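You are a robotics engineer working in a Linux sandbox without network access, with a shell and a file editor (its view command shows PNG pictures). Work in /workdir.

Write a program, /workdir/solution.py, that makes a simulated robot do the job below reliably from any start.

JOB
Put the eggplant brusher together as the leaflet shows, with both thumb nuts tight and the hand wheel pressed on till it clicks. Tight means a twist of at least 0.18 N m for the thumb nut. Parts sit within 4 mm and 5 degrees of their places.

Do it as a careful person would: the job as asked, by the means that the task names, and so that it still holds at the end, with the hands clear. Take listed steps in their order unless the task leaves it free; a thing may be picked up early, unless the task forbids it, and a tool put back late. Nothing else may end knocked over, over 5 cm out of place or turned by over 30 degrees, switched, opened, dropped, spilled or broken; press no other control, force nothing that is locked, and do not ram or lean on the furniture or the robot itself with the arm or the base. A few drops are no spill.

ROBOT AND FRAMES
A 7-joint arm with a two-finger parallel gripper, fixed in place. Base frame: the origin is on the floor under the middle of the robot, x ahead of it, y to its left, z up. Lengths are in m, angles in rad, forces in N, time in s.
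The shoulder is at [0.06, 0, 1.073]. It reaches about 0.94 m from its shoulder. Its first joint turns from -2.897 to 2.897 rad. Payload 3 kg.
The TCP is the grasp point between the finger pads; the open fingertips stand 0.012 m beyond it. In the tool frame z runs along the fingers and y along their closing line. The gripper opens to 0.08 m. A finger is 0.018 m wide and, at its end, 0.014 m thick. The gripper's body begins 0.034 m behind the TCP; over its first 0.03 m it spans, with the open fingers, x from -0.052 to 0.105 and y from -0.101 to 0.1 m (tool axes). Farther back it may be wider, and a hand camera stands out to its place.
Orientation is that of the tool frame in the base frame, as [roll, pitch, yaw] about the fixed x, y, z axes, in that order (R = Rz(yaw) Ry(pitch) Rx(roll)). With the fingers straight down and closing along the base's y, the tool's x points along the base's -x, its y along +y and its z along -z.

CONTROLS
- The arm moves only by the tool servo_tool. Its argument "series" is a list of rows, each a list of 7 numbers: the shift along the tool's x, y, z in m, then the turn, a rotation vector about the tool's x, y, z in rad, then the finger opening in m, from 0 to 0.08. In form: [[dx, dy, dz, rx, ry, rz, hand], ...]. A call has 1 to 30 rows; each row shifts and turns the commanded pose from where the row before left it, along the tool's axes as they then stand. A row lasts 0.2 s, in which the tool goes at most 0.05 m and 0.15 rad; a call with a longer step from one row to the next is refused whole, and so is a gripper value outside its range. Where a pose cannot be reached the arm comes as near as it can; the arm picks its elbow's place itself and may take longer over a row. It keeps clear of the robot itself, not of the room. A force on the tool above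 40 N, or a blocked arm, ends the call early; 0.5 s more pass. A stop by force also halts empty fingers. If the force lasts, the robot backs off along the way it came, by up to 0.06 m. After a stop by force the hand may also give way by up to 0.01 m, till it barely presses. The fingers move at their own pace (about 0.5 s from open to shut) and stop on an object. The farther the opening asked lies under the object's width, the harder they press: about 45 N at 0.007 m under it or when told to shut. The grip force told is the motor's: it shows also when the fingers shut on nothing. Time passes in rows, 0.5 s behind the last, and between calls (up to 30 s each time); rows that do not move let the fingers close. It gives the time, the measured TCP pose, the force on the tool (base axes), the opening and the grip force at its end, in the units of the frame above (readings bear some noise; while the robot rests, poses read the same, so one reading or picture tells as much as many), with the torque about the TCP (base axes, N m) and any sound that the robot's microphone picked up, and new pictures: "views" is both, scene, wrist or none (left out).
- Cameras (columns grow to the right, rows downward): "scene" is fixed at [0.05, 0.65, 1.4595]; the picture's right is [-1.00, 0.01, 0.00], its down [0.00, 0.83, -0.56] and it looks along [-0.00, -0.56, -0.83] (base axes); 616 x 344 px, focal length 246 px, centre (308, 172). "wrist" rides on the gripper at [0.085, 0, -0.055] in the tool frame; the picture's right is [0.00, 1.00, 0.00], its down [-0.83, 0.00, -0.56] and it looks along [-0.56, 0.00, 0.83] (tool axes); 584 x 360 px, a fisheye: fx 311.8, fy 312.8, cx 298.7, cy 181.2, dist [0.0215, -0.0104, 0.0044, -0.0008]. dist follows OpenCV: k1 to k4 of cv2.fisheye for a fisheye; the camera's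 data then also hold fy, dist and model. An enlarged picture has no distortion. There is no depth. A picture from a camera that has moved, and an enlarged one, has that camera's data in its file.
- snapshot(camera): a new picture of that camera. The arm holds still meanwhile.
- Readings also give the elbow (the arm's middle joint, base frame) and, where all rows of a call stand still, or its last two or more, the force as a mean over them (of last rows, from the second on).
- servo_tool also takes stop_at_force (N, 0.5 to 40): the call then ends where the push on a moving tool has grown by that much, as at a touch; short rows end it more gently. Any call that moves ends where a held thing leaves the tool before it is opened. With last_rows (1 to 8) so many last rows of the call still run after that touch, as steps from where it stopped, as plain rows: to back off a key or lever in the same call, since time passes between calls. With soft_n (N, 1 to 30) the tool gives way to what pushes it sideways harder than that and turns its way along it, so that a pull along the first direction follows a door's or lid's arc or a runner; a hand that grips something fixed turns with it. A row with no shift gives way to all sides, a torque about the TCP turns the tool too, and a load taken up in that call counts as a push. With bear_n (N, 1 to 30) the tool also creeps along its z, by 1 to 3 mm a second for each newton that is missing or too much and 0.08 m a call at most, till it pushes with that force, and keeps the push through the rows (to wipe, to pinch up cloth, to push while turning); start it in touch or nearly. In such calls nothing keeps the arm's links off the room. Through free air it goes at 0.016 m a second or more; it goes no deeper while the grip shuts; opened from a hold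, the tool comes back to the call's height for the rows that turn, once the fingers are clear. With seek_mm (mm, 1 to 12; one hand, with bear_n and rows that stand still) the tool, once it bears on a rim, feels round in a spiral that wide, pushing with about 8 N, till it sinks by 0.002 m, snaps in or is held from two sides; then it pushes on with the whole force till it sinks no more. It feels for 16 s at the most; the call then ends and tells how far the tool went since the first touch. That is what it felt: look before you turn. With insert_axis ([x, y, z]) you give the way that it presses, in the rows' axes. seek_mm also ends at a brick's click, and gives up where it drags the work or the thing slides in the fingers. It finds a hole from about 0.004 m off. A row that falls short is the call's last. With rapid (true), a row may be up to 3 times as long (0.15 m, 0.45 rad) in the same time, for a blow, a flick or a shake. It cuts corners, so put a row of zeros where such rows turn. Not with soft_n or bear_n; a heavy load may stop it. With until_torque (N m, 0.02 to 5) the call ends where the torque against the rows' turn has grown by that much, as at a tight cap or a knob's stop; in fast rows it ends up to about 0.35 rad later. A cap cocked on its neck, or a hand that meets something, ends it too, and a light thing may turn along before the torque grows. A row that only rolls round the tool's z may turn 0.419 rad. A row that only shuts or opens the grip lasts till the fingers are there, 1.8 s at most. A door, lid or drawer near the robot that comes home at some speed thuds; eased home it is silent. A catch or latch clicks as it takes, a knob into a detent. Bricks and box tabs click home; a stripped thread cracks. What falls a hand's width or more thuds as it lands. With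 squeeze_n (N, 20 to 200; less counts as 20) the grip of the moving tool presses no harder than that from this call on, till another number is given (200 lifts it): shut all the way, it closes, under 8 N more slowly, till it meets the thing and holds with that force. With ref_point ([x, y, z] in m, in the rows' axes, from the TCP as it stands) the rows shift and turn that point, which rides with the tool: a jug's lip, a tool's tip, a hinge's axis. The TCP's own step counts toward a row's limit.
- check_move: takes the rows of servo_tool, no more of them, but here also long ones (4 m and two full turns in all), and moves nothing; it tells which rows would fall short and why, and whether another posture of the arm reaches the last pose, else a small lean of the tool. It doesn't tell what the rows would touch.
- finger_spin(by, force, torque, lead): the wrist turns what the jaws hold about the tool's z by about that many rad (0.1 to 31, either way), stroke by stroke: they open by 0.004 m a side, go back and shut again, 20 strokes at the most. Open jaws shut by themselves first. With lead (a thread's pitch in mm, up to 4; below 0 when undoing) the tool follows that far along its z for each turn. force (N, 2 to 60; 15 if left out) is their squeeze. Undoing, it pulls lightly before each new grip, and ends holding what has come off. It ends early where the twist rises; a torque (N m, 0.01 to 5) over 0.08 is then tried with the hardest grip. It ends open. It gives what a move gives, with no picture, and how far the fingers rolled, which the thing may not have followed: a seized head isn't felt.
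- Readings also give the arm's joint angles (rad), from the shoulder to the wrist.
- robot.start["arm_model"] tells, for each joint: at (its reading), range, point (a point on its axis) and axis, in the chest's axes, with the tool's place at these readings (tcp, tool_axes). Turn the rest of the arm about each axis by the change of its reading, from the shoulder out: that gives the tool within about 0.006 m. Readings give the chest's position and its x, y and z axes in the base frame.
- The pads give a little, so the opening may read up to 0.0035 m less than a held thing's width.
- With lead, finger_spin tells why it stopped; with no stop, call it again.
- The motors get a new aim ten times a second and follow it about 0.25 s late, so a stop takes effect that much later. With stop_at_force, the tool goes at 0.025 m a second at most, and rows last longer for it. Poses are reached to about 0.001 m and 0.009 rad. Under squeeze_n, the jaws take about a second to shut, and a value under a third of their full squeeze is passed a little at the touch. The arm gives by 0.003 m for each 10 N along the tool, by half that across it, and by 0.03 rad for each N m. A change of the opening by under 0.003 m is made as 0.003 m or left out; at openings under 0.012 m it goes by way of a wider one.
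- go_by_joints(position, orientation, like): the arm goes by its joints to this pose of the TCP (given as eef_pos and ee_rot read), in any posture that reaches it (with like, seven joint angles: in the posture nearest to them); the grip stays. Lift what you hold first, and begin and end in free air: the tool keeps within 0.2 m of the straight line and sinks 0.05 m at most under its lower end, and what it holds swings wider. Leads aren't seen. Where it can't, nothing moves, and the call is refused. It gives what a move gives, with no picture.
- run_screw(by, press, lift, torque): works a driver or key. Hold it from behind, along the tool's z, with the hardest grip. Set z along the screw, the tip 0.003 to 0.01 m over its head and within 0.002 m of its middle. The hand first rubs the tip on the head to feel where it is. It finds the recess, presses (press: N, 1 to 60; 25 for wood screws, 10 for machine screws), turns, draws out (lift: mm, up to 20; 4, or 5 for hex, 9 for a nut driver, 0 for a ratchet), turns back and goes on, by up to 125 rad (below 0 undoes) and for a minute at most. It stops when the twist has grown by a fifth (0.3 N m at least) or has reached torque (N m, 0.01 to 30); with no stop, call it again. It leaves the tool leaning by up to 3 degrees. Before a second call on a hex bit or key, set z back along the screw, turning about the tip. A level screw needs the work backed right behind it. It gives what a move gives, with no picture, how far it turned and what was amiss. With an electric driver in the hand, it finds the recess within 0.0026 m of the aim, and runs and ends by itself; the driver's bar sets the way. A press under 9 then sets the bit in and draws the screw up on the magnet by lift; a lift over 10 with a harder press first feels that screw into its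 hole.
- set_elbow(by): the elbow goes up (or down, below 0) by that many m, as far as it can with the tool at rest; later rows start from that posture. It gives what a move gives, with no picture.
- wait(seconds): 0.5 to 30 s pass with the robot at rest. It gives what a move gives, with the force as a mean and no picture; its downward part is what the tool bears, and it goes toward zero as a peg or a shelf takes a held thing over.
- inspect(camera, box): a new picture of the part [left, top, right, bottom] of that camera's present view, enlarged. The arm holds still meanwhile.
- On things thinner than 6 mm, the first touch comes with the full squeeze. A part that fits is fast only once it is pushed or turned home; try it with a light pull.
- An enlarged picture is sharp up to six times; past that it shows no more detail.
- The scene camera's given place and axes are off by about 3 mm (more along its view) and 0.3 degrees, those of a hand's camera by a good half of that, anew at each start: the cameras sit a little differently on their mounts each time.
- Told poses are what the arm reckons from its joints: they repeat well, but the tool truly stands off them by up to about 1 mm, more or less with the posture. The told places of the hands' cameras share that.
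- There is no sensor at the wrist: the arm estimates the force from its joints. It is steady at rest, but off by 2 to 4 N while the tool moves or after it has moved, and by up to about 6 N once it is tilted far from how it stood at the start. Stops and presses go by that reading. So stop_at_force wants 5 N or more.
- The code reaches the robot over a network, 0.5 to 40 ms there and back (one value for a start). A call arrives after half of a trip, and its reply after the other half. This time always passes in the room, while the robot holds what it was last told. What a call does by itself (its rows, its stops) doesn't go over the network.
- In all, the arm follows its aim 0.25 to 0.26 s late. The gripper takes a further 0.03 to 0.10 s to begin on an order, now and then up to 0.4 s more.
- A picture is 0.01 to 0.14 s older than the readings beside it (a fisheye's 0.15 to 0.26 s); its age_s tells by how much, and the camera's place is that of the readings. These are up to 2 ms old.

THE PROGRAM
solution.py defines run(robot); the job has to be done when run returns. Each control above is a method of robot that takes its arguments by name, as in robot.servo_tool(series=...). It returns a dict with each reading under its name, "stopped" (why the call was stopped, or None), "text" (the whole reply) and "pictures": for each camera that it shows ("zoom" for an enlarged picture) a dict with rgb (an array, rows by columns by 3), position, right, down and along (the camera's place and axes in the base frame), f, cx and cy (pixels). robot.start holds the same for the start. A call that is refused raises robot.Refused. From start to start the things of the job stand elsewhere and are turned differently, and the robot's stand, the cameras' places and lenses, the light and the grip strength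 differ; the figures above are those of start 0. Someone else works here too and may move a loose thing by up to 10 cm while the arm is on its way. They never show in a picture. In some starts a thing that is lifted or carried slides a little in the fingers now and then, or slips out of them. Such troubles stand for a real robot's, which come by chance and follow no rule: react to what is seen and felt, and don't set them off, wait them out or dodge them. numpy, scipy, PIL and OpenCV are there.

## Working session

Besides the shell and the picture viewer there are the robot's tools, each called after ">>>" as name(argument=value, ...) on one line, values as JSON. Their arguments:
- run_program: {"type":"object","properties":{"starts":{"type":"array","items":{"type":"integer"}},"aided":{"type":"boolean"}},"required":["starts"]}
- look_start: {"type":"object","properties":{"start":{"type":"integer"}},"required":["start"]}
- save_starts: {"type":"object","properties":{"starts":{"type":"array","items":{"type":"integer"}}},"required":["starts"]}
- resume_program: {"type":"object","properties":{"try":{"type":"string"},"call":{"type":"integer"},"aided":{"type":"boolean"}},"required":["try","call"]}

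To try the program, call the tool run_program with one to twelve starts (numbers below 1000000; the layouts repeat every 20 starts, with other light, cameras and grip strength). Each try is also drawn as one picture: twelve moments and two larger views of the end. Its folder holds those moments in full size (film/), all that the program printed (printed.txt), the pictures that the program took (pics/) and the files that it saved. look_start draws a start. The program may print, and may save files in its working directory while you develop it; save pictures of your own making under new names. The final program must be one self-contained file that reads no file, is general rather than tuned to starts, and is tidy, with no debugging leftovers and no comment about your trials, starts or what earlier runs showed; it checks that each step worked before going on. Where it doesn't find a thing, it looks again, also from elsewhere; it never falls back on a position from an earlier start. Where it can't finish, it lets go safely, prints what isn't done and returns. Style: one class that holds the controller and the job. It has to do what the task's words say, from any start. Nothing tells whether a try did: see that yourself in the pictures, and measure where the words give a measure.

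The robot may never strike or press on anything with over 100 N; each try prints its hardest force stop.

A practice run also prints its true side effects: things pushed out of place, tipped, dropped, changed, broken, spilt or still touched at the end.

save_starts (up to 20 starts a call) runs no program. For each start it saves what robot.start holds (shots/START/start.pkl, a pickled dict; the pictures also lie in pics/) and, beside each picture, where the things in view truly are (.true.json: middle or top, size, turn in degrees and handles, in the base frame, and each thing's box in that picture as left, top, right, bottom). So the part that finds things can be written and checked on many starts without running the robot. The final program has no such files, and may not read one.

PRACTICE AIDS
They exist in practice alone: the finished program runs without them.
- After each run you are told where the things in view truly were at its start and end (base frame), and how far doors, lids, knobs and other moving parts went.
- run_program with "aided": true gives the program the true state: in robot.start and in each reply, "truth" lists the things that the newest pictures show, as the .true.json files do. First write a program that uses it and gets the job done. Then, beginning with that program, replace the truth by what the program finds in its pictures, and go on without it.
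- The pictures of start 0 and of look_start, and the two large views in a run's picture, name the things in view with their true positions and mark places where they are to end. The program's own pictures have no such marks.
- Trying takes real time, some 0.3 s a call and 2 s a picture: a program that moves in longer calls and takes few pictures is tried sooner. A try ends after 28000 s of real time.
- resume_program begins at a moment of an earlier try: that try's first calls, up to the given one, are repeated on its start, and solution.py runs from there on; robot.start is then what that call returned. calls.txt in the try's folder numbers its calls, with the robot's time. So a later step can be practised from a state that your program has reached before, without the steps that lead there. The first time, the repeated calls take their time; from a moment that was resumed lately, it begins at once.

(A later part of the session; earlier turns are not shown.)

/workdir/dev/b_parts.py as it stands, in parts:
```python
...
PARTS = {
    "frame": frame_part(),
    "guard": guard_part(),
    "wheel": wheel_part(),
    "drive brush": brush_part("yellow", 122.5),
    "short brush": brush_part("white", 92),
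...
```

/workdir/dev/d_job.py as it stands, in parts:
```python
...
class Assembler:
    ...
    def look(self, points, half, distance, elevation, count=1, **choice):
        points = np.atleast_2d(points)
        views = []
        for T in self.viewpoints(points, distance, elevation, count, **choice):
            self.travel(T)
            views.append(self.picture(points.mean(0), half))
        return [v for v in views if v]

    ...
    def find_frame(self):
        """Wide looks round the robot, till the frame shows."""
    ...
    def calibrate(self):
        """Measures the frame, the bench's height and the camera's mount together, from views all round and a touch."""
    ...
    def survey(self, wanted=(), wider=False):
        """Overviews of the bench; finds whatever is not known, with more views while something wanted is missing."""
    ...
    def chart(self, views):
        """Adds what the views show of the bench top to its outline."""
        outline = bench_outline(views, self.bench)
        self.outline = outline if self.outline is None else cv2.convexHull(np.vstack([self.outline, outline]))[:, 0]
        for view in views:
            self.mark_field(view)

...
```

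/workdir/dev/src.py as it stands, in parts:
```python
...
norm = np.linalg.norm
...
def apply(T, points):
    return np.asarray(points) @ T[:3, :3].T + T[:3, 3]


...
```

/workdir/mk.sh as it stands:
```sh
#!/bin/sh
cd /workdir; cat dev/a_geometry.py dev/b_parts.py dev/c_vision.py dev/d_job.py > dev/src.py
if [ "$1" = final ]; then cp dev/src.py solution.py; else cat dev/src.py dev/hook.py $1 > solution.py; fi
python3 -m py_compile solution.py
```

View /workdir/v/a.png

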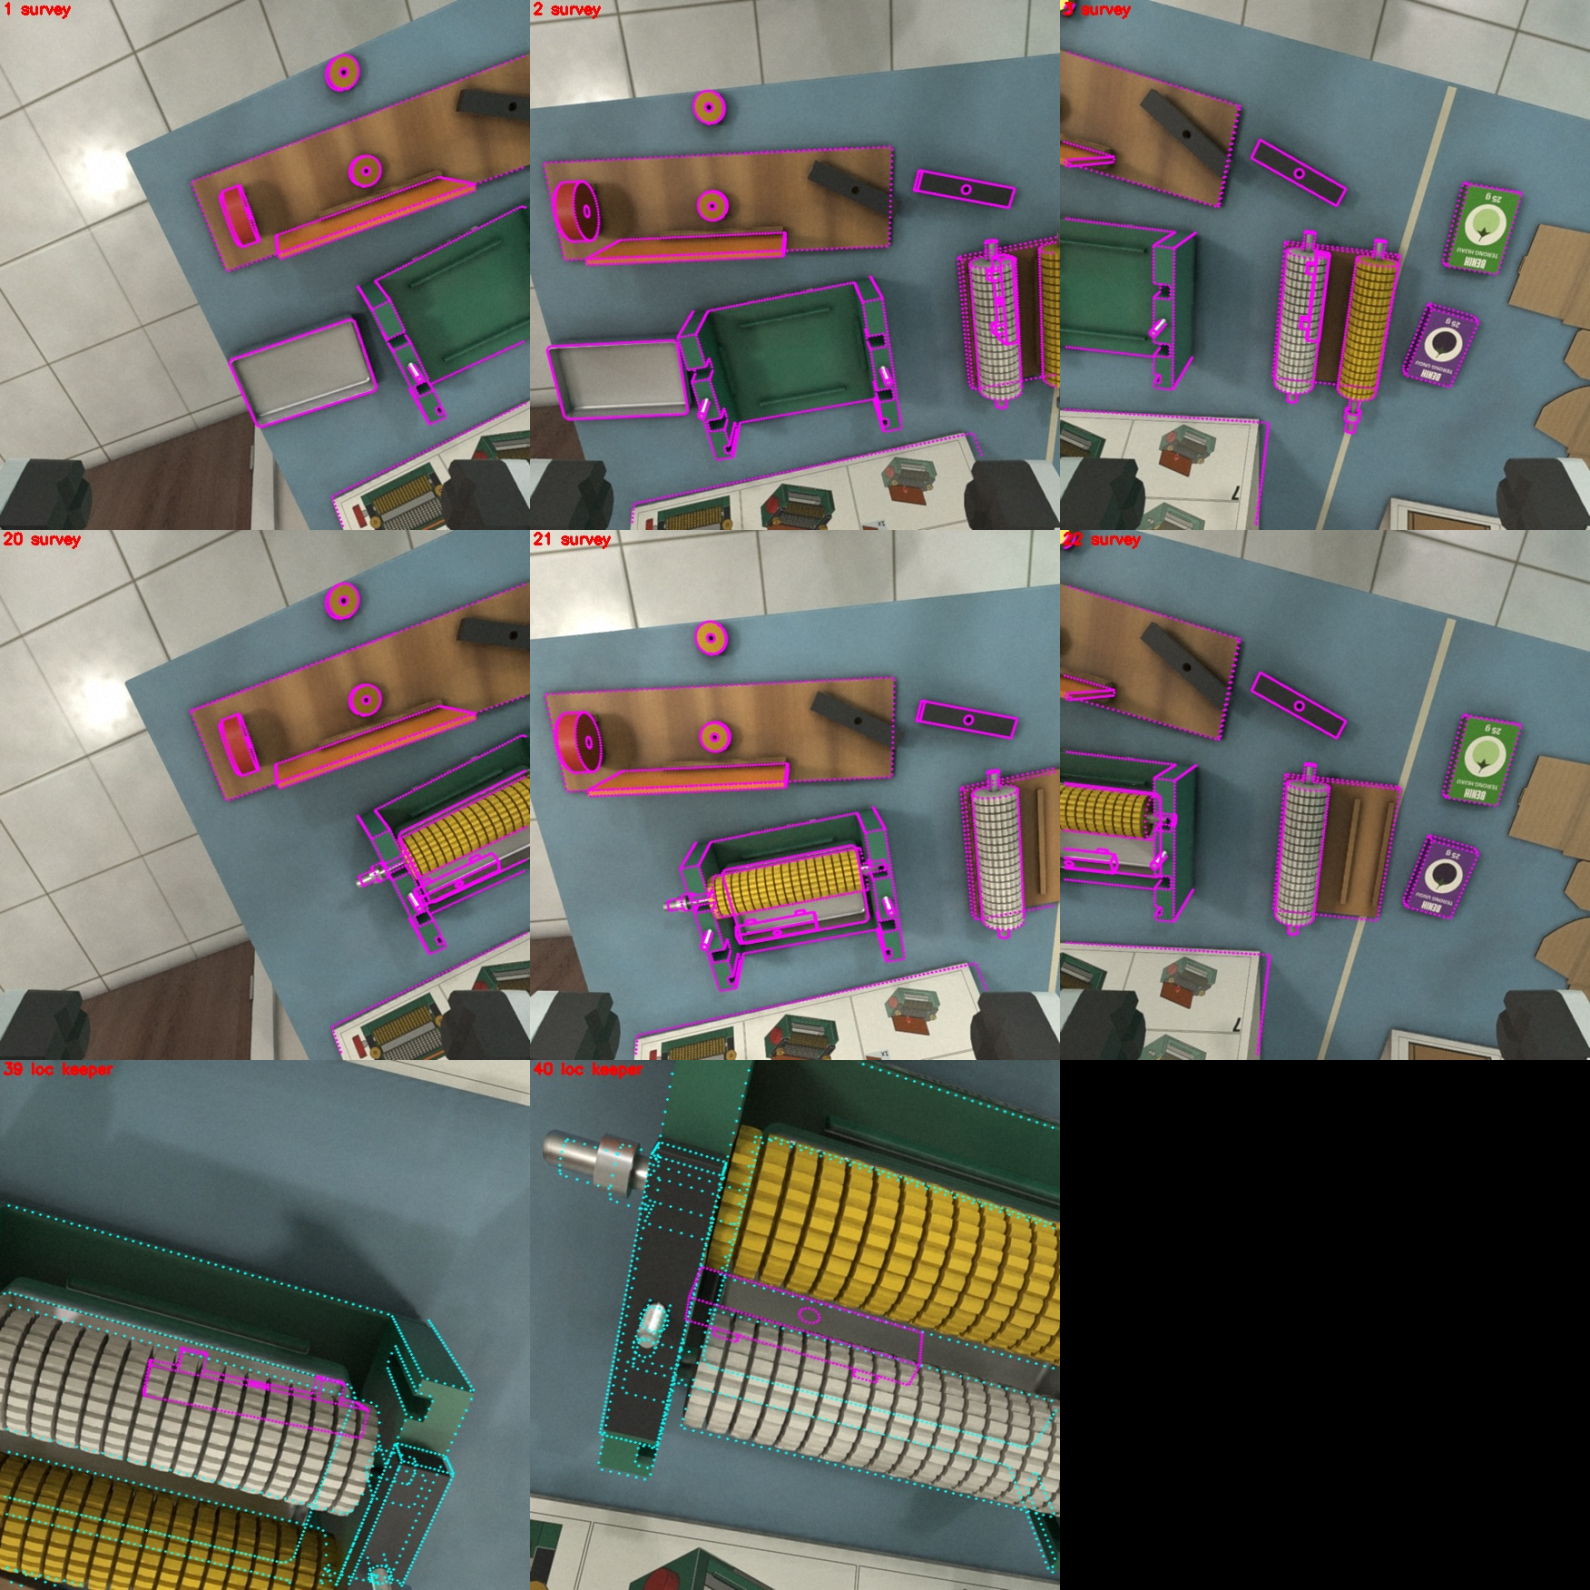

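```bash
cd /workdir && cat > dev/x_collect.py <<'E'

def _collect(self):
    wide=self.find_frame(); self.calibrate(); self.chart(wide)
    try: self.survey([t for t in self.things if t.name!="packet"])
    except Setback: pass
    # close views of the small parts, by the truth
    for name,key in (('keeper','bearing keeper'),('nut','thumb nut'),('wheel','hand wheel'),('guard','splash guard'),('pan','dirt pan'),('short brush','short brush')):
        for t in list(_TRUTH.get(key,[])):
            c=np.array(t['centre']); kind=PARTS[name]
            near=[x for x in self.things if x.kind is kind and x.T is not None and norm(apply(x.T,kind.middle)-c)<0.02]
            _TAG[0]=(name,c)
            try: self.look(c+np.array(list(product((-.01,.01),repeat=3))),kind.size/2+0.06,0.3,61,2,but=near,start=50)
            except Setback: pass
    _VIEWS.append(dict(outline=self.outline,bench=self.bench,leaflet=self.leaflet.T))
_TAG=[None]
_p2=Assembler.picture
def _pic2(s,*a):
    v=_p2(s,*a)
    if v: _VIEWS[-1]['tag']=_TAG[0]
    return v
Assembler.picture=_pic2
Assembler.assemble=_collect
E
./mk.sh dev/x_collect.py; df -h /workdir | tail -1; du -sh runs/018_start0 runs/018_start0/views.pkl; cat dev/lay.py; python3 -c "
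import json,glob
f=glob.glob('shots/0/*wrist*.true.json')+glob.glob('shots/0/pics/*scene*.true.json'); print(f); print(open(f[-1]).read()[:900])"
```

```text
/dev/vda        252G  2.1G   80G   3% /
76M	runs/018_start0
import pickle,json,numpy as np
def truth(s):
    T={}
    for c in ['scene','wrist']:
        for t in json.load(open(f'shots/{s}/pics/000_{c}.true.json'))['things']:
            T[(t['name'],tuple(t['centre']))]=t
    return list(T.values())
if __name__=='__main__':
  names=set()
  for s in range(20):
    T=truth(s); names|={(t['name'],tuple(t.get('size',()))) for t in T}
    print(s,' | '.join('%s %.2f %.2f %d'%(t['name'].split()[-1][:5] if 'brush' not in t['name'].split()[-1] else t['name'][:5],*t['centre'][:2],t['yaw'])+('*' if t['name'] in('thumb nut','bearing keeper') and t['foot_top_z'][0]>0.742 else '')+(' T%d'%t['tilt'] if t['tilt'] not in(0,90) else '') for t in T if t['name'].split()[-1] in('frame','pan','brush','keeper','guard','nut','wheel')))
  print(sorted(names))
['shots/0/pics/000_scene.true.json']
{"time_s": 0.0, "things": [{"name": "brusher frame", "centre": [0.619, 0.464, 0.791], "size": [0.192, 0.14, 0.102], "yaw": -39.0, "tilt": 0, "foot_top_z": [0.74, 0.842], "box": [38, 212, 145, 308]}, {"name": "dirt pan", "centre": [0.76, 0.333, 0.751], "size": [0.141, 0.089, 0.022], "yaw": -47.0, "tilt": 0, "foot_top_z": [0.74, 0.762], "box": [49, 192, 93, 236]}, {"name": "drive brush", "centre": [0.412, 0.652, 0.769], "size": [0.042, 0.042, 0.214], "yaw": -38.0, "tilt": 90, "foot_top_z": [0.747, 0.791], "box": [136, 300, 189, 344]}, {"name": "short brush", "centre": [0.456, 0.597, 0.769], "size": [0.042, 0.042, 0.183], "yaw": -38.0, "tilt": 90, "foot_top_z": [0.747, 0.791], "box": [102, 282, 172, 344]}, {"name": "bearing keeper", "centre": [0.379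, 0.475, 0.75], "size": [0.018, 0.09, 0.02], "yaw": -150.0, "tilt": 0, "foot_top_z": [0.74, 0.76], "box": [178, 247, 195, 281]}, {"name": "beari
```

>>> run_program(starts=[201,202,203,204,205,206,207,208,209,210], aided=true)

```text
start 201: the program ran to its end; ended at 129 s after 80 calls; force stops 0; side effects: none; picture: runs/019_start201/film.png
truly, at the start (base frame, m): brusher frame middle [0.695, 0.426, 0.791], turned -53.0 degrees; dirt pan middle [0.835, 0.281, 0.751], turned 63.0 degrees; drive brush middle [0.504, 0.562, 0.769], turned -62.0 degrees; short brush middle [0.522, 0.495, 0.769], turned -62.0 degrees; bearing keeper middle [0.527, 0.335, 0.758], turned 144.0 degrees; bearing keeper middle [0.432, 0.401, 0.75], turned -135.0 degrees; splash guard middle [0.678, 0.234, 0.79], turned -42.0 degrees; thumb nut middle [0.529, 0.191, 0.748], turned 116.0 degrees; thumb nut middle [0.618, 0.225, 0.756], turned 143.0 degrees; hand wheel middle [0.736, 0.137, 0.775], turned -132.0 degrees; seed packet middle [0.326, 0.544, 0.749], turned -41.0 degrees; brown mailer right inner wall middle [0.282, 0.623, 0.741], turned to -0.0 degrees (shut 90.0, open 0.0); brown mailer right wall top middle [0.259, 0.646, 0.741], turned to -0.0 degrees (shut 90.0, open 0.0); brown mailer right front ear middle [0.171, 0.624, 0.741], turned to -0.0 degrees (shut 90.0, open 0.0); brown mailer right outer wall middle [0.235, 0.67, 0.741], turned to -0.0 degrees (shut 90.0, open 0.0); seed packet middle [0.418, 0.636, 0.749], turned -48.0 degrees
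truly, at the end (base frame, m): brusher frame middle [0.695, 0.426, 0.791], turned -53.0 degrees; dirt pan middle [0.835, 0.281, 0.751], turned 63.0 degrees; drive brush middle [0.504, 0.562, 0.769], turned -62.0 degrees; short brush middle [0.522, 0.495, 0.769], turned -62.0 degrees; bearing keeper middle [0.527, 0.335, 0.758], turned 144.0 degrees; bearing keeper middle [0.432, 0.401, 0.75], turned -135.0 degrees; splash guard middle [0.678, 0.234, 0.79], turned -42.0 degrees; thumb nut middle [0.529, 0.191, 0.748], turned 116.0 degrees; thumb nut middle [0.618, 0.225, 0.756], turned 143.0 degrees; roller rest middle [0.506, 0.525, 0.747], turned -62.0 degrees; seed packet middle [0.326, 0.544, 0.749], turned -41.0 degrees; seed packet middle [0.418, 0.636, 0.749], turned -48.0 degrees; fittings board middle [0.641, 0.226, 0.752], turned -42.0 degrees; brown mailer right inner wall middle [0.282, 0.623, 0.741], turned to -0.0 degrees (shut 90.0, open 0.0); brusher leaflet middle [0.856, 0.583, 0.873], turned -50.0 degrees; brown mailer right wall top middle [0.259, 0.646, 0.741], turned to -0.0 degrees (shut 90.0, open 0.0)
truly, parts that move: brown mailer right inner wall turns from 90 (shut) to 0 (open) degrees: -0 at the start, -0 to -0 on the way, -0 at the end; brown mailer right wall top turns from 90 (shut) to 0 (open) degrees: -0 at the start, -0 to -0 on the way, -0 at the end; brown mailer right front ear turns from 90 (shut) to 0 (open) degrees: -0 at the start, -0 to -0 on the way, -0 at the end; brown mailer right outer wall turns from 90 (shut) to 0 (open) degrees: -0 at the start, -0 to -0 on the way, -0 at the end

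start 202: the program ran to its end; ended at 143 s after 80 calls; force stops 0; side effects: none; picture: runs/019_start202/film.png
truly, at the start (base frame, m): brusher frame middle [0.538, 0.329, 0.791], turned -42.0 degrees; dirt pan middle [0.682, 0.2, 0.751], turned 22.0 degrees; drive brush middle [0.335, 0.477, 0.769], turned -45.0 degrees; short brush middle [0.372, 0.418, 0.769], turned -45.0 degrees; bearing keeper middle [0.258, 0.328, 0.75], turned -133.0 degrees; bearing keeper middle [0.464, 0.247, 0.75], turned -130.0 degrees; splash guard middle [0.499, 0.16, 0.79], turned -45.0 degrees; thumb nut middle [0.355, 0.151, 0.748], turned 43.0 degrees; thumb nut middle [0.585, 0.006, 0.748], turned 81.0 degrees; hand wheel middle [0.551, 0.059, 0.775], turned -135.0 degrees; fittings board middle [0.462, 0.153, 0.752], turned -45.0 degrees
truly, at the end (base frame, m): brusher frame middle [0.538, 0.329, 0.791], turned -42.0 degrees; dirt pan middle [0.682, 0.2, 0.751], turned 22.0 degrees; drive brush middle [0.335, 0.477, 0.769], turned -45.0 degrees; short brush middle [0.372, 0.418, 0.769], turned -45.0 degrees; bearing keeper middle [0.258, 0.328, 0.75], turned -133.0 degrees; bearing keeper middle [0.464, 0.247, 0.75], turned -130.0 degrees; splash guard middle [0.499, 0.16, 0.79], turned -45.0 degrees; thumb nut middle [0.355, 0.151, 0.748], turned 43.0 degrees; hand wheel middle [0.551, 0.059, 0.775], turned -135.0 degrees; roller rest middle [0.347, 0.442, 0.747], turned -45.0 degrees; fittings board middle [0.462, 0.153, 0.752], turned -45.0 degrees; seed packet middle [0.185, 0.473, 0.749], turned -41.0 degrees; seed packet middle [0.276, 0.565, 0.749], turned -48.0 degrees; brusher leaflet middle [0.654, 0.581, 0.873], turned -38.0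 degrees; brown mailer right inner wall middle [0.141, 0.552, 0.741], turned to -0.0 degrees (shut 90.0, open 0.0); brown mailer right wall top middle [0.117, 0.576, 0.741], turned to -0.0 degrees (shut 90.0, open 0.0)
truly, parts that move: light switch rocker turns from -7 (shut) to 7 (open) degrees: 7 at the start, 7 to 7 on the way, 7 at the end; second light switch rocker turns from -7 (shut) to 7 (open) degrees: 7 at the start, 7 to 7 on the way, 7 at the end; brown mailer right inner wall turns from 90 (shut) to 0 (open) degrees: -0 at the start, -0 to -0 on the way, -0 at the end; brown mailer right wall top turns from 90 (shut) to 0 (open) degrees: -0 at the start, -0 to -0 on the way, -0 at the end; brown mailer right outer wall turns from 90 (shut) to 0 (open) degrees: -0 at the start, -0 to -0 on the way, -0 at the end

start 203: the program ran to its end; ended at 137 s after 80 calls; force stops 0; side effects: none; picture: runs/019_start203/film.png
truly, at the start (base frame, m): brusher frame middle [0.619, 0.47, 0.791], turned -138.0 degrees; dirt pan middle [0.733, 0.365, 0.751], turned -132.0 degrees; drive brush middle [0.402, 0.678, 0.769], turned -33.0 degrees; short brush middle [0.45, 0.628, 0.769], turned -33.0 degrees; bearing keeper middle [0.392, 0.426, 0.758], turned -20.0 degrees; bearing keeper middle [0.331, 0.531, 0.75], turned 30.0 degrees; splash guard middle [0.533, 0.338, 0.79], turned -49.0 degrees; thumb nut middle [0.562, 0.568, 0.748], turned -136.0 degrees; thumb nut middle [0.51, 0.249, 0.756], turned -177.0 degrees; hand wheel middle [0.578, 0.234, 0.775], turned -139.0 degrees; fittings board middle [0.495, 0.334, 0.752], turned -49.0 degrees
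truly, at the end (base frame, m): brusher frame middle [0.619, 0.47, 0.791], turned -138.0 degrees; dirt pan middle [0.733, 0.365, 0.751], turned -132.0 degrees; drive brush middle [0.402, 0.678, 0.769], turned -33.0 degrees; short brush middle [0.45, 0.628, 0.769], turned -33.0 degrees; bearing keeper middle [0.392, 0.426, 0.758], turned -20.0 degrees; bearing keeper middle [0.331, 0.531, 0.75], turned 30.0 degrees; splash guard middle [0.533, 0.338, 0.79], turned -49.0 degrees; thumb nut middle [0.562, 0.568, 0.748], turned -136.0 degrees; roller rest middle [0.421, 0.647, 0.747], turned -33.0 degrees; seed packet middle [0.312, 0.742, 0.749], turned -48.0 degrees; brusher leaflet middle [0.735, 0.685, 0.873], turned -49.0 degrees; fittings board middle [0.495, 0.334, 0.752], turned -49.0 degrees; seed packet middle [0.22, 0.65, 0.749], turned -41.0 degrees; brown mailer right inner wall middle [0.176, 0.729, 0.741], turned to -0.0 degrees (shut 90.0, open 0.0); brown mailer right wall top middle [0.153, 0.752, 0.741], turned to -0.0 degrees (shut 90.0, open 0.0)
truly, parts that move: light switch rocker turns from -7 (shut) to 7 (open) degrees: 7 at the start, 7 to 7 on the way, 7 at the end; second light switch rocker turns from -7 (shut) to 7 (open) degrees: 7 at the start, 7 to 7 on the way, 7 at the end; brown mailer right inner wall turns from 90 (shut) to 0 (open) degrees: -0 at the start, -0 to -0 on the way, -0 at the end; brown mailer right wall top turns from 90 (shut) to 0 (open) degrees: -0 at the start, -0 to -0 on the way, -0 at the end; brown mailer right outer wall turns from 90 (shut) to 0 (open) degrees: -0 at the start, -0 to -0 on the way, -0 at the end

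start 204: the program ran to its end; ended at 173 s after 101 calls; force stops 0; side effects: none; picture: runs/019_start204/film.png
truly, at the start (base frame, m): brusher frame middle [0.619, 0.496, 0.791], turned -54.0 degrees; dirt pan middle [0.742, 0.324, 0.751], turned -42.0 degrees; drive brush middle [0.444, 0.636, 0.769], turned -41.0 degrees; short brush middle [0.485, 0.58, 0.769], turned -41.0 degrees; bearing keeper middle [0.453, 0.354, 0.758], turned 122.0 degrees; bearing keeper middle [0.493, 0.275, 0.758], turned 18.0 degrees; splash guard middle [0.551, 0.286, 0.79], turned -46.0 degrees; thumb nut middle [0.335, 0.483, 0.748], turned -141.0 degrees; thumb nut middle [0.693, 0.242, 0.748], turned -36.0 degrees; hand wheel middle [0.601, 0.184, 0.775], turned -136.0 degrees; fittings board middle [0.513, 0.28, 0.752], turned -46.0 degrees
truly, at the end (base frame, m): brusher frame middle [0.619, 0.496, 0.791], turned -54.0 degrees; dirt pan middle [0.742, 0.324, 0.751], turned -42.0 degrees; drive brush middle [0.444, 0.636, 0.769], turned -41.0 degrees; short brush middle [0.485, 0.58, 0.769], turned -41.0 degrees; bearing keeper middle [0.453, 0.354, 0.758], turned 122.0 degrees; bearing keeper middle [0.493, 0.275, 0.758], turned 18.0 degrees; splash guard middle [0.551, 0.286, 0.79], turned -46.0 degrees; thumb nut middle [0.335, 0.483, 0.748], turned -141.0 degrees; thumb nut middle [0.693, 0.242, 0.748], turned -36.0 degrees; roller rest middle [0.459, 0.603, 0.747], turned -41.0 degrees; brusher leaflet middle [0.719, 0.703, 0.873], turned -42.0 degrees; seed packet middle [0.347, 0.706, 0.749], turned -48.0 degrees; fittings board middle [0.513, 0.28, 0.752], turned -46.0 degrees; seed packet middle [0.255, 0.614, 0.749], turned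 -41.0 degrees; brown mailer right inner wall middle [0.211, 0.694, 0.741], turned to -0.0 degrees (shut 90.0, open 0.0); brown mailer right wall top middle [0.188, 0.717, 0.741], turned to -0.0 degrees (shut 90.0, open 0.0)
truly, parts that move: light switch rocker turns from -7 (shut) to 7 (open) degrees: 7 at the start, 7 to 7 on the way, 7 at the end; second light switch rocker turns from -7 (shut) to 7 (open) degrees: 7 at the start, 7 to 7 on the way, 7 at the end; brown mailer right inner wall turns from 90 (shut) to 0 (open) degrees: -0 at the start, -0 to -0 on the way, -0 at the end; brown mailer right wall top turns from 90 (shut) to 0 (open) degrees: -0 at the start, -0 to -0 on the way, -0 at the end; brown mailer right front ear turns from 90 (shut) to 0 (open) degrees: -0 at the start, -0 to -0 on the way, -0 at the end; brown mailer right outer wall turns from 90 (shut) to 0 (open) degrees: -0 at the start, -0 to -0 on the way, -0 at the end

start 205: the program ran to its end; ended at 140 s after 80 calls; force stops 0; side effects: none; picture: runs/019_start205/film.png
truly, at the start (base frame, m): brusher frame middle [0.639, 0.369, 0.791], turned -50.0 degrees; dirt pan middle [0.78, 0.231, 0.751], turned 148.0 degrees; drive brush middle [0.451, 0.511, 0.769], turned -38.0 degrees; short brush middle [0.495, 0.456, 0.769], turned -38.0 degrees; bearing keeper middle [0.385, 0.33, 0.75], turned -88.0 degrees; bearing keeper middle [0.533, 0.332, 0.749], turned -117.0 degrees; splash guard middle [0.605, 0.195, 0.79], turned -45.0 degrees; thumb nut middle [0.566, 0.085, 0.748], turned -140.0 degrees; thumb nut middle [0.703, 0.052, 0.748], turned 55.0 degrees; hand wheel middle [0.657, 0.094, 0.775], turned -135.0 degrees; fittings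 board middle [0.568, 0.189, 0.752], turned -45.0 degrees; roller rest middle [0.468, 0.478, 0.747], turned -38.0 degrees; seed packet middle [0.291, 0.508, 0.749], turned -41.0 degrees
truly, at the end (base frame, m): brusher frame middle [0.639, 0.369, 0.791], turned -50.0 degrees; dirt pan middle [0.78, 0.231, 0.751], turned 148.0 degrees; drive brush middle [0.451, 0.511, 0.769], turned -38.0 degrees; short brush middle [0.495, 0.456, 0.769], turned -38.0 degrees; bearing keeper middle [0.385, 0.33, 0.75], turned -88.0 degrees; bearing keeper middle [0.533, 0.332, 0.749], turned -117.0 degrees; splash guard middle [0.605, 0.195, 0.79], turned -45.0 degrees; thumb nut middle [0.566, 0.085, 0.748], turned -140.0 degrees; hand wheel middle [0.657, 0.094, 0.775], turned -135.0 degrees; roller rest middle [0.468, 0.478, 0.747], turned -38.0 degrees; fittings board middle [0.568, 0.189, 0.752], turned -45.0 degrees; seed packet middle [0.383, 0.6, 0.749], turned -48.0 degrees; seed packet middle [0.291, 0.508, 0.749], turned -41.0 degrees; brusher leaflet middle [0.763, 0.595, 0.873], turned -55.0 degrees; brown mailer right inner wall middle [0.247, 0.588, 0.741], turned to -0.0 degrees (shut 90.0, open 0.0); brown mailer right wall top middle [0.223, 0.611, 0.741], turned to -0.0 degrees (shut 90.0, open 0.0)
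truly, parts that move: brown mailer right inner wall turns from 90 (shut) to 0 (open) degrees: -0 at the start, -0 to -0 on the way, -0 at the end; brown mailer right wall top turns from 90 (shut) to 0 (open) degrees: -0 at the start, -0 to -0 on the way, -0 at the end; brown mailer right outer wall turns from 90 (shut) to 0 (open) degrees: -0 at the start, -0 to -0 on the way, -0 at the end

start 206: the program ran to its end; ended at 177 s after 101 calls; force stops 0; side effects: none; picture: runs/019_start206/film.png
truly, at the start (base frame, m): brusher frame middle [0.434, -0.549, 0.791], turned -134.0 degrees; dirt pan middle [0.278, -0.684, 0.751], turned -49.0 degrees; drive brush middle [0.536, -0.355, 0.769], turned -136.0 degrees; short brush middle [0.476, -0.391, 0.769], turned -136.0 degrees; bearing keeper middle [0.228, -0.386, 0.758], turned 141.0 degrees; bearing keeper middle [0.536, -0.271, 0.75], turned -135.0 degrees; splash guard middle [0.205, -0.486, 0.79], turned -135.0 degrees; thumb nut middle [0.406, -0.252, 0.748], turned 129.0 degrees; thumb nut middle [0.22, -0.554, 0.748], turned 31.0 degrees; hand wheel middle [0.104, -0.538, 0.775], turned 135.0 degrees; fittings board middle [0.199, -0.449, 0.752], turned -135.0 degrees
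truly, at the end (base frame, m): brusher frame middle [0.434, -0.549, 0.791], turned -134.0 degrees; dirt pan middle [0.278, -0.684, 0.751], turned -49.0 degrees; drive brush middle [0.536, -0.355, 0.769], turned -136.0 degrees; short brush middle [0.476, -0.391, 0.769], turned -136.0 degrees; bearing keeper middle [0.228, -0.386, 0.758], turned 141.0 degrees; bearing keeper middle [0.536, -0.271, 0.75], turned -135.0 degrees; splash guard middle [0.205, -0.486, 0.79], turned -135.0 degrees; thumb nut middle [0.406, -0.252, 0.748], turned 129.0 degrees; thumb nut middle [0.22, -0.554, 0.748], turned 31.0 degrees; hand wheel middle [0.104, -0.538, 0.775], turned 135.0 degrees; roller rest middle [0.501, -0.367, 0.747], turned -136.0 degrees; fittings board middle [0.199, -0.449, 0.752], turned -135.0 degrees; seed packet middle [0.544, -0.185, 0.749], turned -131.0 degrees; seed packet middle [0.636, -0.277, 0.749], turned -138.0 degrees; brusher leaflet middle [0.572, -0.696, 0.873], turned -132.0 degrees; brown mailer right inner wall middle [0.623, -0.141, 0.741], turned to -0.0 degrees (shut 90.0, open 0.0)
truly, parts that move: brown mailer right inner wall turns from 90 (shut) to 0 (open) degrees: -0 at the start, -0 to -0 on the way, -0 at the end; brown mailer right wall top turns from 90 (shut) to 0 (open) degrees: -0 at the start, -0 to -0 on the way, -0 at the end; brown mailer right outer wall turns from 90 (shut) to 0 (open) degrees: -0 at the start, -0 to -0 on the way, -0 at the end; brown mailer right front ear turns from 90 (shut) to 0 (open) degrees: -0 at the start, -0 to -0 on the way, -0 at the end; brown mailer right lid wing turns from 90 (shut) to 0 (open) degrees: 0 at the start, 0 to 0 on the way, 0 at the end; brown mailer right back ear turns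 from 90 (shut) to 0 (open) degrees: 0 at the start, 0 to 0 on the way, 0 at the end

start 207: the program ran to its end; ended at 140 s after 80 calls; force stops 0; side effects: none; picture: runs/019_start207/film.png
truly, at the start (base frame, m): brusher frame middle [0.706, -0.111, 0.791], turned -85.0 degrees; dirt pan middle [0.736, -0.292, 0.751], turned -164.0 degrees; drive brush middle [0.711, 0.125, 0.769], turned -107.0 degrees; short brush middle [0.677, 0.064, 0.769], turned -107.0 degrees; bearing keeper middle [0.514, 0.077, 0.75], turned 13.0 degrees; bearing keeper middle [0.579, -0.079, 0.758], turned 1.0 degrees; splash guard middle [0.589, -0.213, 0.79], turned -89.0 degrees; thumb nut middle [0.458, -0.139, 0.748], turned 20.0 degrees; thumb nut middle [0.475, -0.256, 0.748], turned 67.0 degrees; hand wheel middle [0.556, -0.322, 0.775], turned -179.0 degrees; seed packet middle [0.565, 0.254, 0.749], turned -86.0 degrees; roller rest middle [0.687, 0.097, 0.747], turned -107.0 degrees; brown mailer right inner wall middle [0.59, 0.341, 0.741], turned to -0.0 degrees (shut 90.0, open 0.0); seed packet middle [0.695, 0.254, 0.749], turned -93.0 degrees; fittings board middle [0.557, -0.192, 0.752], turned -89.0 degrees
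truly, at the end (base frame, m): brusher frame middle [0.706, -0.111, 0.791], turned -85.0 degrees; dirt pan middle [0.736, -0.292, 0.751], turned -164.0 degrees; drive brush middle [0.711, 0.125, 0.769], turned -107.0 degrees; short brush middle [0.677, 0.064, 0.769], turned -107.0 degrees; bearing keeper middle [0.514, 0.077, 0.75], turned 13.0 degrees; bearing keeper middle [0.579, -0.079, 0.758], turned 1.0 degrees; splash guard middle [0.589, -0.213, 0.79], turned -89.0 degrees; thumb nut middle [0.458, -0.139, 0.748], turned 20.0 degrees; thumb nut middle [0.475, -0.256, 0.748], turned 67.0 degrees; hand wheel middle [0.556, -0.322, 0.775], turned -179.0 degrees; roller rest middle [0.687, 0.097, 0.747], turned -107.0 degrees; fittings board middle [0.557, -0.192, 0.752], turned -89.0 degrees; seed packet middle [0.695, 0.254, 0.749], turned -93.0 degrees; brusher leaflet middle [0.941, -0.027, 0.873], turned -90.0 degrees; seed packet middle [0.565, 0.254, 0.749], turned -86.0 degrees; brown mailer right inner wall middle [0.59, 0.341, 0.741], turned to -0.0 degrees (shut 90.0, open 0.0)
truly, parts that move: brown mailer right inner wall turns from 90 (shut) to 0 (open) degrees: -0 at the start, -0 to -0 on the way, -0 at the end; light switch rocker turns from -7 (shut) to 7 (open) degrees: 7 at the start, 7 to 7 on the way, 7 at the end; second light switch rocker turns from -7 (shut) to 7 (open) degrees: 7 at the start, 7 to 7 on the way, 7 at the end; brown mailer right wall top turns from 90 (shut) to 0 (open) degrees: -0 at the start, -0 to -0 on the way, -0 at the end; brown mailer right front ear turns from 90 (shut) to 0 (open) degrees: -0 at the start, -0 to -0 on the way, -0 at the end

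start 208: the program ran to its end; ended at 139 s after 80 calls; force stops 0; side effects: none; picture: runs/019_start208/film.png
truly, at the start (base frame, m): brusher frame middle [0.605, 0.487, 0.791], turned -51.0 degrees; dirt pan middle [0.754, 0.364, 0.751], turned 56.0 degrees; drive brush middle [0.431, 0.673, 0.769], turned -43.0 degrees; short brush middle [0.471, 0.616, 0.769], turned -43.0 degrees; bearing keeper middle [0.517, 0.239, 0.754], turned 80.0 degrees; bearing keeper middle [0.346, 0.546, 0.75], turned 22.0 degrees; splash guard middle [0.576, 0.284, 0.79], turned -47.0 degrees; thumb nut middle [0.592, 0.341, 0.748], turned 29.0 degrees; thumb nut middle [0.354, 0.37, 0.748], turned -127.0 degrees; hand wheel middle [0.624, 0.181, 0.775], turned -137.0 degrees; fittings board middle [0.538, 0.279, 0.752], turned -47.0 degrees
truly, at the end (base frame, m): brusher frame middle [0.605, 0.487, 0.791], turned -51.0 degrees; dirt pan middle [0.754, 0.364, 0.751], turned 56.0 degrees; drive brush middle [0.431, 0.673, 0.769], turned -43.0 degrees; short brush middle [0.471, 0.616, 0.769], turned -43.0 degrees; bearing keeper middle [0.346, 0.546, 0.75], turned 22.0 degrees; splash guard middle [0.576, 0.284, 0.79], turned -47.0 degrees; thumb nut middle [0.592, 0.341, 0.748], turned 29.0 degrees; thumb nut middle [0.354, 0.37, 0.748], turned -127.0 degrees; hand wheel middle [0.624, 0.181, 0.775], turned -137.0 degrees; roller rest middle [0.445, 0.639, 0.747], turned -43.0 degrees; seed packet middle [0.347, 0.706, 0.749], turned -48.0 degrees; seed packet middle [0.255, 0.614, 0.749], turned -41.0 degrees; brusher leaflet middle [0.792, 0.615, 0.873], turned -41.0 degrees; fittings board middle [0.538, 0.279, 0.752], turned -47.0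 degrees; brown mailer right inner wall middle [0.211, 0.694, 0.741], turned to -0.0 degrees (shut 90.0, open 0.0); brown mailer right wall top middle [0.188, 0.717, 0.741], turned to -0.0 degrees (shut 90.0, open 0.0)
truly, parts that move: light switch rocker turns from -7 (shut) to 7 (open) degrees: 7 at the start, 7 to 7 on the way, 7 at the end; second light switch rocker turns from -7 (shut) to 7 (open) degrees: 7 at the start, 7 to 7 on the way, 7 at the end; brown mailer right inner wall turns from 90 (shut) to 0 (open) degrees: -0 at the start, -0 to -0 on the way, -0 at the end; brown mailer right wall top turns from 90 (shut) to 0 (open) degrees: -0 at the start, -0 to -0 on the way, -0 at the end; brown mailer right outer wall turns from 90 (shut) to 0 (open) degrees: -0 at the start, -0 to -0 on the way, -0 at the end; brown mailer right back ear turns from 90 (shut) to 0 (open) degrees: 0 at the start, 0 to 0 on the way, 0 at the end

start 209: the program ran to its end; ended at 137 s after 80 calls; force stops 0; side effects: none; picture: runs/019_start209/film.png
truly, at the start (base frame, m): brusher frame middle [0.592, 0.4, 0.791], turned 126.0 degrees; dirt pan middle [0.737, 0.248, 0.751], turned 47.0 degrees; drive brush middle [0.421, 0.548, 0.769], turned -41.0 degrees; short brush middle [0.462, 0.492, 0.769], turned -41.0 degrees; bearing keeper middle [0.447, 0.292, 0.758], turned 46.0 degrees; bearing keeper middle [0.483, 0.329, 0.758], turned 46.0 degrees; splash guard middle [0.585, 0.241, 0.79], turned -44.0 degrees; thumb nut middle [0.321, 0.381, 0.748], turned 144.0 degrees; thumb nut middle [0.591, 0.181, 0.756], turned 172.0 degrees; hand wheel middle [0.638, 0.141, 0.775], turned -134.0 degrees; fittings board middle [0.547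, 0.234, 0.752], turned -44.0 degrees
truly, at the end (base frame, m): brusher frame middle [0.592, 0.4, 0.791], turned 126.0 degrees; dirt pan middle [0.737, 0.248, 0.751], turned 47.0 degrees; drive brush middle [0.421, 0.548, 0.769], turned -41.0 degrees; short brush middle [0.462, 0.492, 0.769], turned -41.0 degrees; bearing keeper middle [0.447, 0.292, 0.758], turned 46.0 degrees; bearing keeper middle [0.483, 0.329, 0.758], turned 46.0 degrees; splash guard middle [0.585, 0.241, 0.79], turned -44.0 degrees; thumb nut middle [0.321, 0.381, 0.748], turned 144.0 degrees; thumb nut middle [0.591, 0.181, 0.756], turned 172.0 degrees; hand wheel middle [0.638, 0.141, 0.775], turned -134.0 degrees; roller rest middle [0.436, 0.515, 0.747], turned -41.0 degrees; fittings board middle [0.547, 0.234, 0.752], turned -44.0 degrees; seed packet middle [0.347, 0.636, 0.749], turned -48.0 degrees; seed packet middle [0.255, 0.544, 0.749], turned -41.0 degrees; brusher leaflet middle [0.729, 0.644, 0.873], turned -41.0 degrees; brown mailer right inner wall middle [0.211, 0.623, 0.741], turned to -0.0 degrees (shut 90.0, open 0.0)
truly, parts that move: brown mailer right inner wall turns from 90 (shut) to 0 (open) degrees: -0 at the start, -0 to -0 on the way, -0 at the end; brown mailer right wall top turns from 90 (shut) to 0 (open) degrees: -0 at the start, -0 to -0 on the way, -0 at the end; brown mailer right front ear turns from 90 (shut) to 0 (open) degrees: -0 at the start, -0 to -0 on the way, -0 at the end; brown mailer right outer wall turns from 90 (shut) to 0 (open) degrees: -0 at the start, -0 to -0 on the way, -0 at the end

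start 210: the program ran to its end; ended at 139 s after 80 calls; force stops 0; side effects: none; picture: runs/019_start210/film.png
truly, at the start (base frame, m): brusher frame middle [0.625, -0.172, 0.791], turned -169.0 degrees; dirt pan middle [0.58, -0.363, 0.751], turned 175.0 degrees; drive brush middle [0.592, 0.044, 0.769], turned -94.0 degrees; short brush middle [0.572, -0.023, 0.769], turned -94.0 degrees; bearing keeper middle [0.39, -0.3, 0.754], turned -166.0 degrees; bearing keeper middle [0.429, -0.126, 0.754], turned 43.0 degrees; splash guard middle [0.47, -0.299, 0.79], turned -89.0 degrees; thumb nut middle [0.407, -0.04, 0.748], turned -31.0 degrees; thumb nut middle [0.744, -0.433, 0.748], turned 155.0 degrees; hand wheel middle [0.438, -0.408, 0.775], turned -179.0 degrees; fittings board middle [0.439, -0.278, 0.752], turned -89.0 degrees
truly, at the end (base frame, m): brusher frame middle [0.625, -0.172, 0.791], turned -169.0 degrees; dirt pan middle [0.58, -0.363, 0.751], turned 175.0 degrees; drive brush middle [0.592, 0.044, 0.769], turned -94.0 degrees; short brush middle [0.572, -0.023, 0.769], turned -94.0 degrees; bearing keeper middle [0.39, -0.3, 0.754], turned -166.0 degrees; bearing keeper middle [0.429, -0.126, 0.754], turned 43.0 degrees; splash guard middle [0.47, -0.299, 0.79], turned -89.0 degrees; thumb nut middle [0.407, -0.04, 0.748], turned -31.0 degrees; thumb nut middle [0.744, -0.433, 0.748], turned 155.0 degrees; hand wheel middle [0.438, -0.408, 0.775], turned -179.0 degrees; roller rest middle [0.574, 0.012, 0.747], turned -94.0 degrees; seed packet middle [0.465, 0.154, 0.749], turned -86.0 degrees; seed packet middle [0.595, 0.154, 0.749], turned -93.0 degrees; fittings board middle [0.439, -0.278, 0.752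], turned -89.0 degrees; brown mailer right inner wall middle [0.49, 0.241, 0.741], turned to -0.0 degrees (shut 90.0, open 0.0); brusher leaflet middle [0.88, -0.163, 0.873], turned -100.0 degrees
truly, parts that move: brown mailer right inner wall turns from 90 (shut) to 0 (open) degrees: -0 at the start, -0 to -0 on the way, -0 at the end; brown mailer right wall top turns from 90 (shut) to 0 (open) degrees: -0 at the start, -0 to -0 on the way, -0 at the end; brown mailer right outer wall turns from 90 (shut) to 0 (open) degrees: -0 at the start, -0 to -0 on the way, -0 at the end
```

```bash
cd /workdir; for d in runs/019_start*; do echo $d; grep -v '^calls\|^find_frame.*s $' $d/log.txt | cut -c1-290 | sed 's/  */ /g'; done
```

```text
runs/019_start201
calibrate #3-22 3.5s bench 0.7409 mount [-0.4 1.2 -3.6 | -0.0 0.1 0.1] err [ 0.4 -0.3 0.9]
survey #22-32 11.8s fra:[ 0.2 -0.4 0.9] gua:[ 1.2 0.3 -2.2] boa:[ 0.4 -0.4 -7.3] whe:[ 1.9 -1.2 -5.5] dri:[ 0.3 -0.6 0.1] sho:[ 0.4 -0.8 0.6] pan:[ 0.2 1.3 -0.7] kee:[ 0.3 -0.4 -0.3] kee:[ 0.9 -0.2 -0.1] nut:[ 0.7 0.3 -0.1] nut:[-0.2 -0.7 -0.3] pac:[ 0.8 -1.1 0.9] pac:[ 0.3 -1.6 0.
runs/019_start202
calibrate #3-22 3.8s bench 0.7412 mount [1.5 -1.9 -0.0 | 0.1 -0.1 -0.1] err [-0.5 -0.2 1.2]
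survey #22-32 10.9s fra:[-0.5 -0.8 1.2] gua:[ 0.2 -0.8 2.8] boa:[-0.7 -0.1 -7. ] whe:[-0.9 -0.9 0.6] dri:[ 0.3 -0.1 -0.5] sho:[ 0.1 -0.5 0.8] pan:[-1.7 -0.9 3.4] kee:[-0.1 0.4 0.3] kee:[-1. -0.4 2.8] nut:[-1.1 0.4 0.8] nut:[-1.4 1. 2.5] pac:[ 0.8 -1.1 1.2] pac:[ 0.1 -0.3 1.
runs/019_start203
calibrate #3-22 3.2s bench 0.7411 mount [0.8 -2.6 5.3 | -0.0 0.1 -0.0] err [-0.3 0.4 1.1]
survey #22-32 10.8s fra:[-0.7 0.2 1. ] gua:[-1.4 0.2 -0.5] boa:[-1.4 0.1 -7.1] whe:[-1.4 -0. -0.4] dri:[-1.7 -1.9 3.6] sho:[-1.1 -0.5 0.5] pan:[-1. 1.6 -1.3] kee:[-1.2 -0.2 0.5] kee:[-0.8 0.3 -0.4] nut:[-1.7 0.3 0.1] nut:[1.3 1.2 4.3] pac:[90.6 90.6 1. ] pac:[-0.9 -0.8 1. ]
runs/019_start204
calibrate #6-25 3.3s bench 0.7407 mount [1.0 0.3 -0.0 | 0.1 0.0 0.0] err [-1. -0.1 0.7]
survey #25-53 16.7s fra:[-1.2 -0.1 1.1] gua:[-0.8 0.5 0.5] boa:[-0.6 0.5 -7.9] whe:[-0.9 0.4 -0.3] dri:[-1.4 -0.2 0.9] sho:[-1.4 -0.4 1. ] pan:[-2. 0.9 -0.3] kee:[-0.7 0.3 0.2] kee:[-0.4 0.3 -0. ] nut:[-1. -0.6 0.3] nut:[-0.3 0.1 -0.2] pac:[-0.9 -0.2 0.1] pac:[-0.6 -0.1 0.
runs/019_start205
calibrate #3-22 3.1s bench 0.7409 mount [0.3 0.3 -1.5 | 0.0 -0.0 -0.0] err [-1. 0.6 0.9]
survey #22-32 11.3s fra:[-1. 0.6 0.9] gua:[ 0.5 0.7 -0.3] boa:[-0.3 0.1 -7.5] whe:[-0.1 0.6 -0.3] dri:[-0.7 -0.3 -0.1] sho:[-0.8 0.5 0.3] pan:[-0. 1.8 -0.7] kee:[-0.2 0.4 -0.1] kee:[-0.8 0.2 0.1] nut:[-0.2 0.2 1.1] nut:[-0.3 1.6 4.5] pac:[-1. -0.4 0.8] pac:[-1.6 -0.6 0.
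runs/019_start206
calibrate #6-25 3.8s bench 0.7406 mount [1.8 -2.2 2.9 | 0.1 -0.1 -0.1] err [-0.4 0.6 0.6]
survey #25-53 16.3s fra:[-0.5 1.1 0. ] gua:[-0.9 0.1 -0.5] boa:[-1.6 0.8 -8. ] whe:[-1. 0.1 -3. ] dri:[-1.1 0.4 0. ] sho:[-1.1 0.6 -0.4] pan:[-0.5 1.4 -1. ] kee:[-1.9 1.1 -1.6] kee:[-0.8 1. 0.2] nut:[-0.9 -0.1 -0.3] nut:[-1.2 -0.4 0.4] pac:[-1.8 0.9 -0.6] pac:[-1.8 0.8 -0.
runs/019_start207
calibrate #3-22 3.8s bench 0.7413 mount [-1.5 1.3 0.7 | -0.1 0.1 0.1] err [ 0.4 -0.1 1.3]
survey #22-32 11.9s fra:[0.9 0.2 1. ] gua:[ 3.2 -2.1 -9.1] boa:[ 1.1 -0.1 -6.9] whe:[ 1.7 -1.1 -1.8] dri:[ 0.5 0.3 -0.2] sho:[ 0.6 0.5 -1. ] pan:[ 2.4 1.1 -1.7] kee:[ 0. 0.9 -4.5] kee:[ 1.8 -0.5 -2. ] nut:[ 0.9 -1.5 -1.2] nut:[ 0. -1.4 -1.6] pac:[-0.4 -0.1 1.2] pac:[ 0. -0.5 1.2]
runs/019_start208
calibrate #3-22 2.9s bench 0.7413 mount [0.0 -1.1 -0.4 | -0.0 0.0 0.0] err [0.3 0.2 1.3]
survey #22-32 11.6s fra:[0.3 0.4 1.2] gua:[ 0.6 0.1 -2.4] boa:[ 0.8 -0.2 -7.2] whe:[ 0.7 0. -0.3] dri:[ 0.9 0.7 -0.6] sho:[ 0.2 -0.2 0.8] pan:[0.6 2. 0. ] kee:[0.7 0.8 0.5] kee:[ 0.2 -0.6 -0.3] nut:[0.7 1.7 0.6] nut:[0. 0.3 1.1] pac:[ 0.5 -0.3 1.2] pac:[ 1.1 -0.1 1.2]
runs/019_start209
calibrate #3-22 3.4s bench 0.7417 mount [0.3 0.6 0.1 | 0.0 0.0 0.0] err [-0.6 1.1 1.7]
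survey #22-32 12.6s fra:[-0.5 1.7 1.7] gua:[0.5 1.8 0.5] boa:[ 0.9 1.4 -6.6] whe:[1.1 1.3 0.2] dri:[-0.8 1.1 0.3] sho:[-0. 1.2 1. ] pan:[-0.5 2.2 1.7] kee:[ 0.9 1.4 -0.3] kee:[ 0.9 1.2 -1. ] nut:[1.5 0.5 1. ] nut:[ 0.2 0.4 -0.5] pac:[-0.5 -0.5 1.7] pac:[ 0.3 -0.5 1.7]
runs/019_start210
calibrate #3-22 3.4s bench 0.7409 mount [0.0 -0.3 0.5 | 0.1 0.1 0.0] err [-0.7 -1.4 0.9]
survey #22-32 11.9s fra:[-0.6 -1.6 0.9] gua:[-0.6 -1.9 -0.8] boa:[-1.7 -1.4 -7.4] whe:[-1. -3. -4.7] dri:[-0.5 -2. 0.9] sho:[-0.5 -1.7 1.3] pan:[-1. 0.5 0.5] kee:[-1.9 -1.5 -0.3] kee:[-0.2 -1.6 0.1] nut:[-0.1 -0.9 0.3] nut:[-1.7 0.1 4.2] pac:[-0.1 -2.4 0.9] pac:[ 0.4 -2. 0.
```

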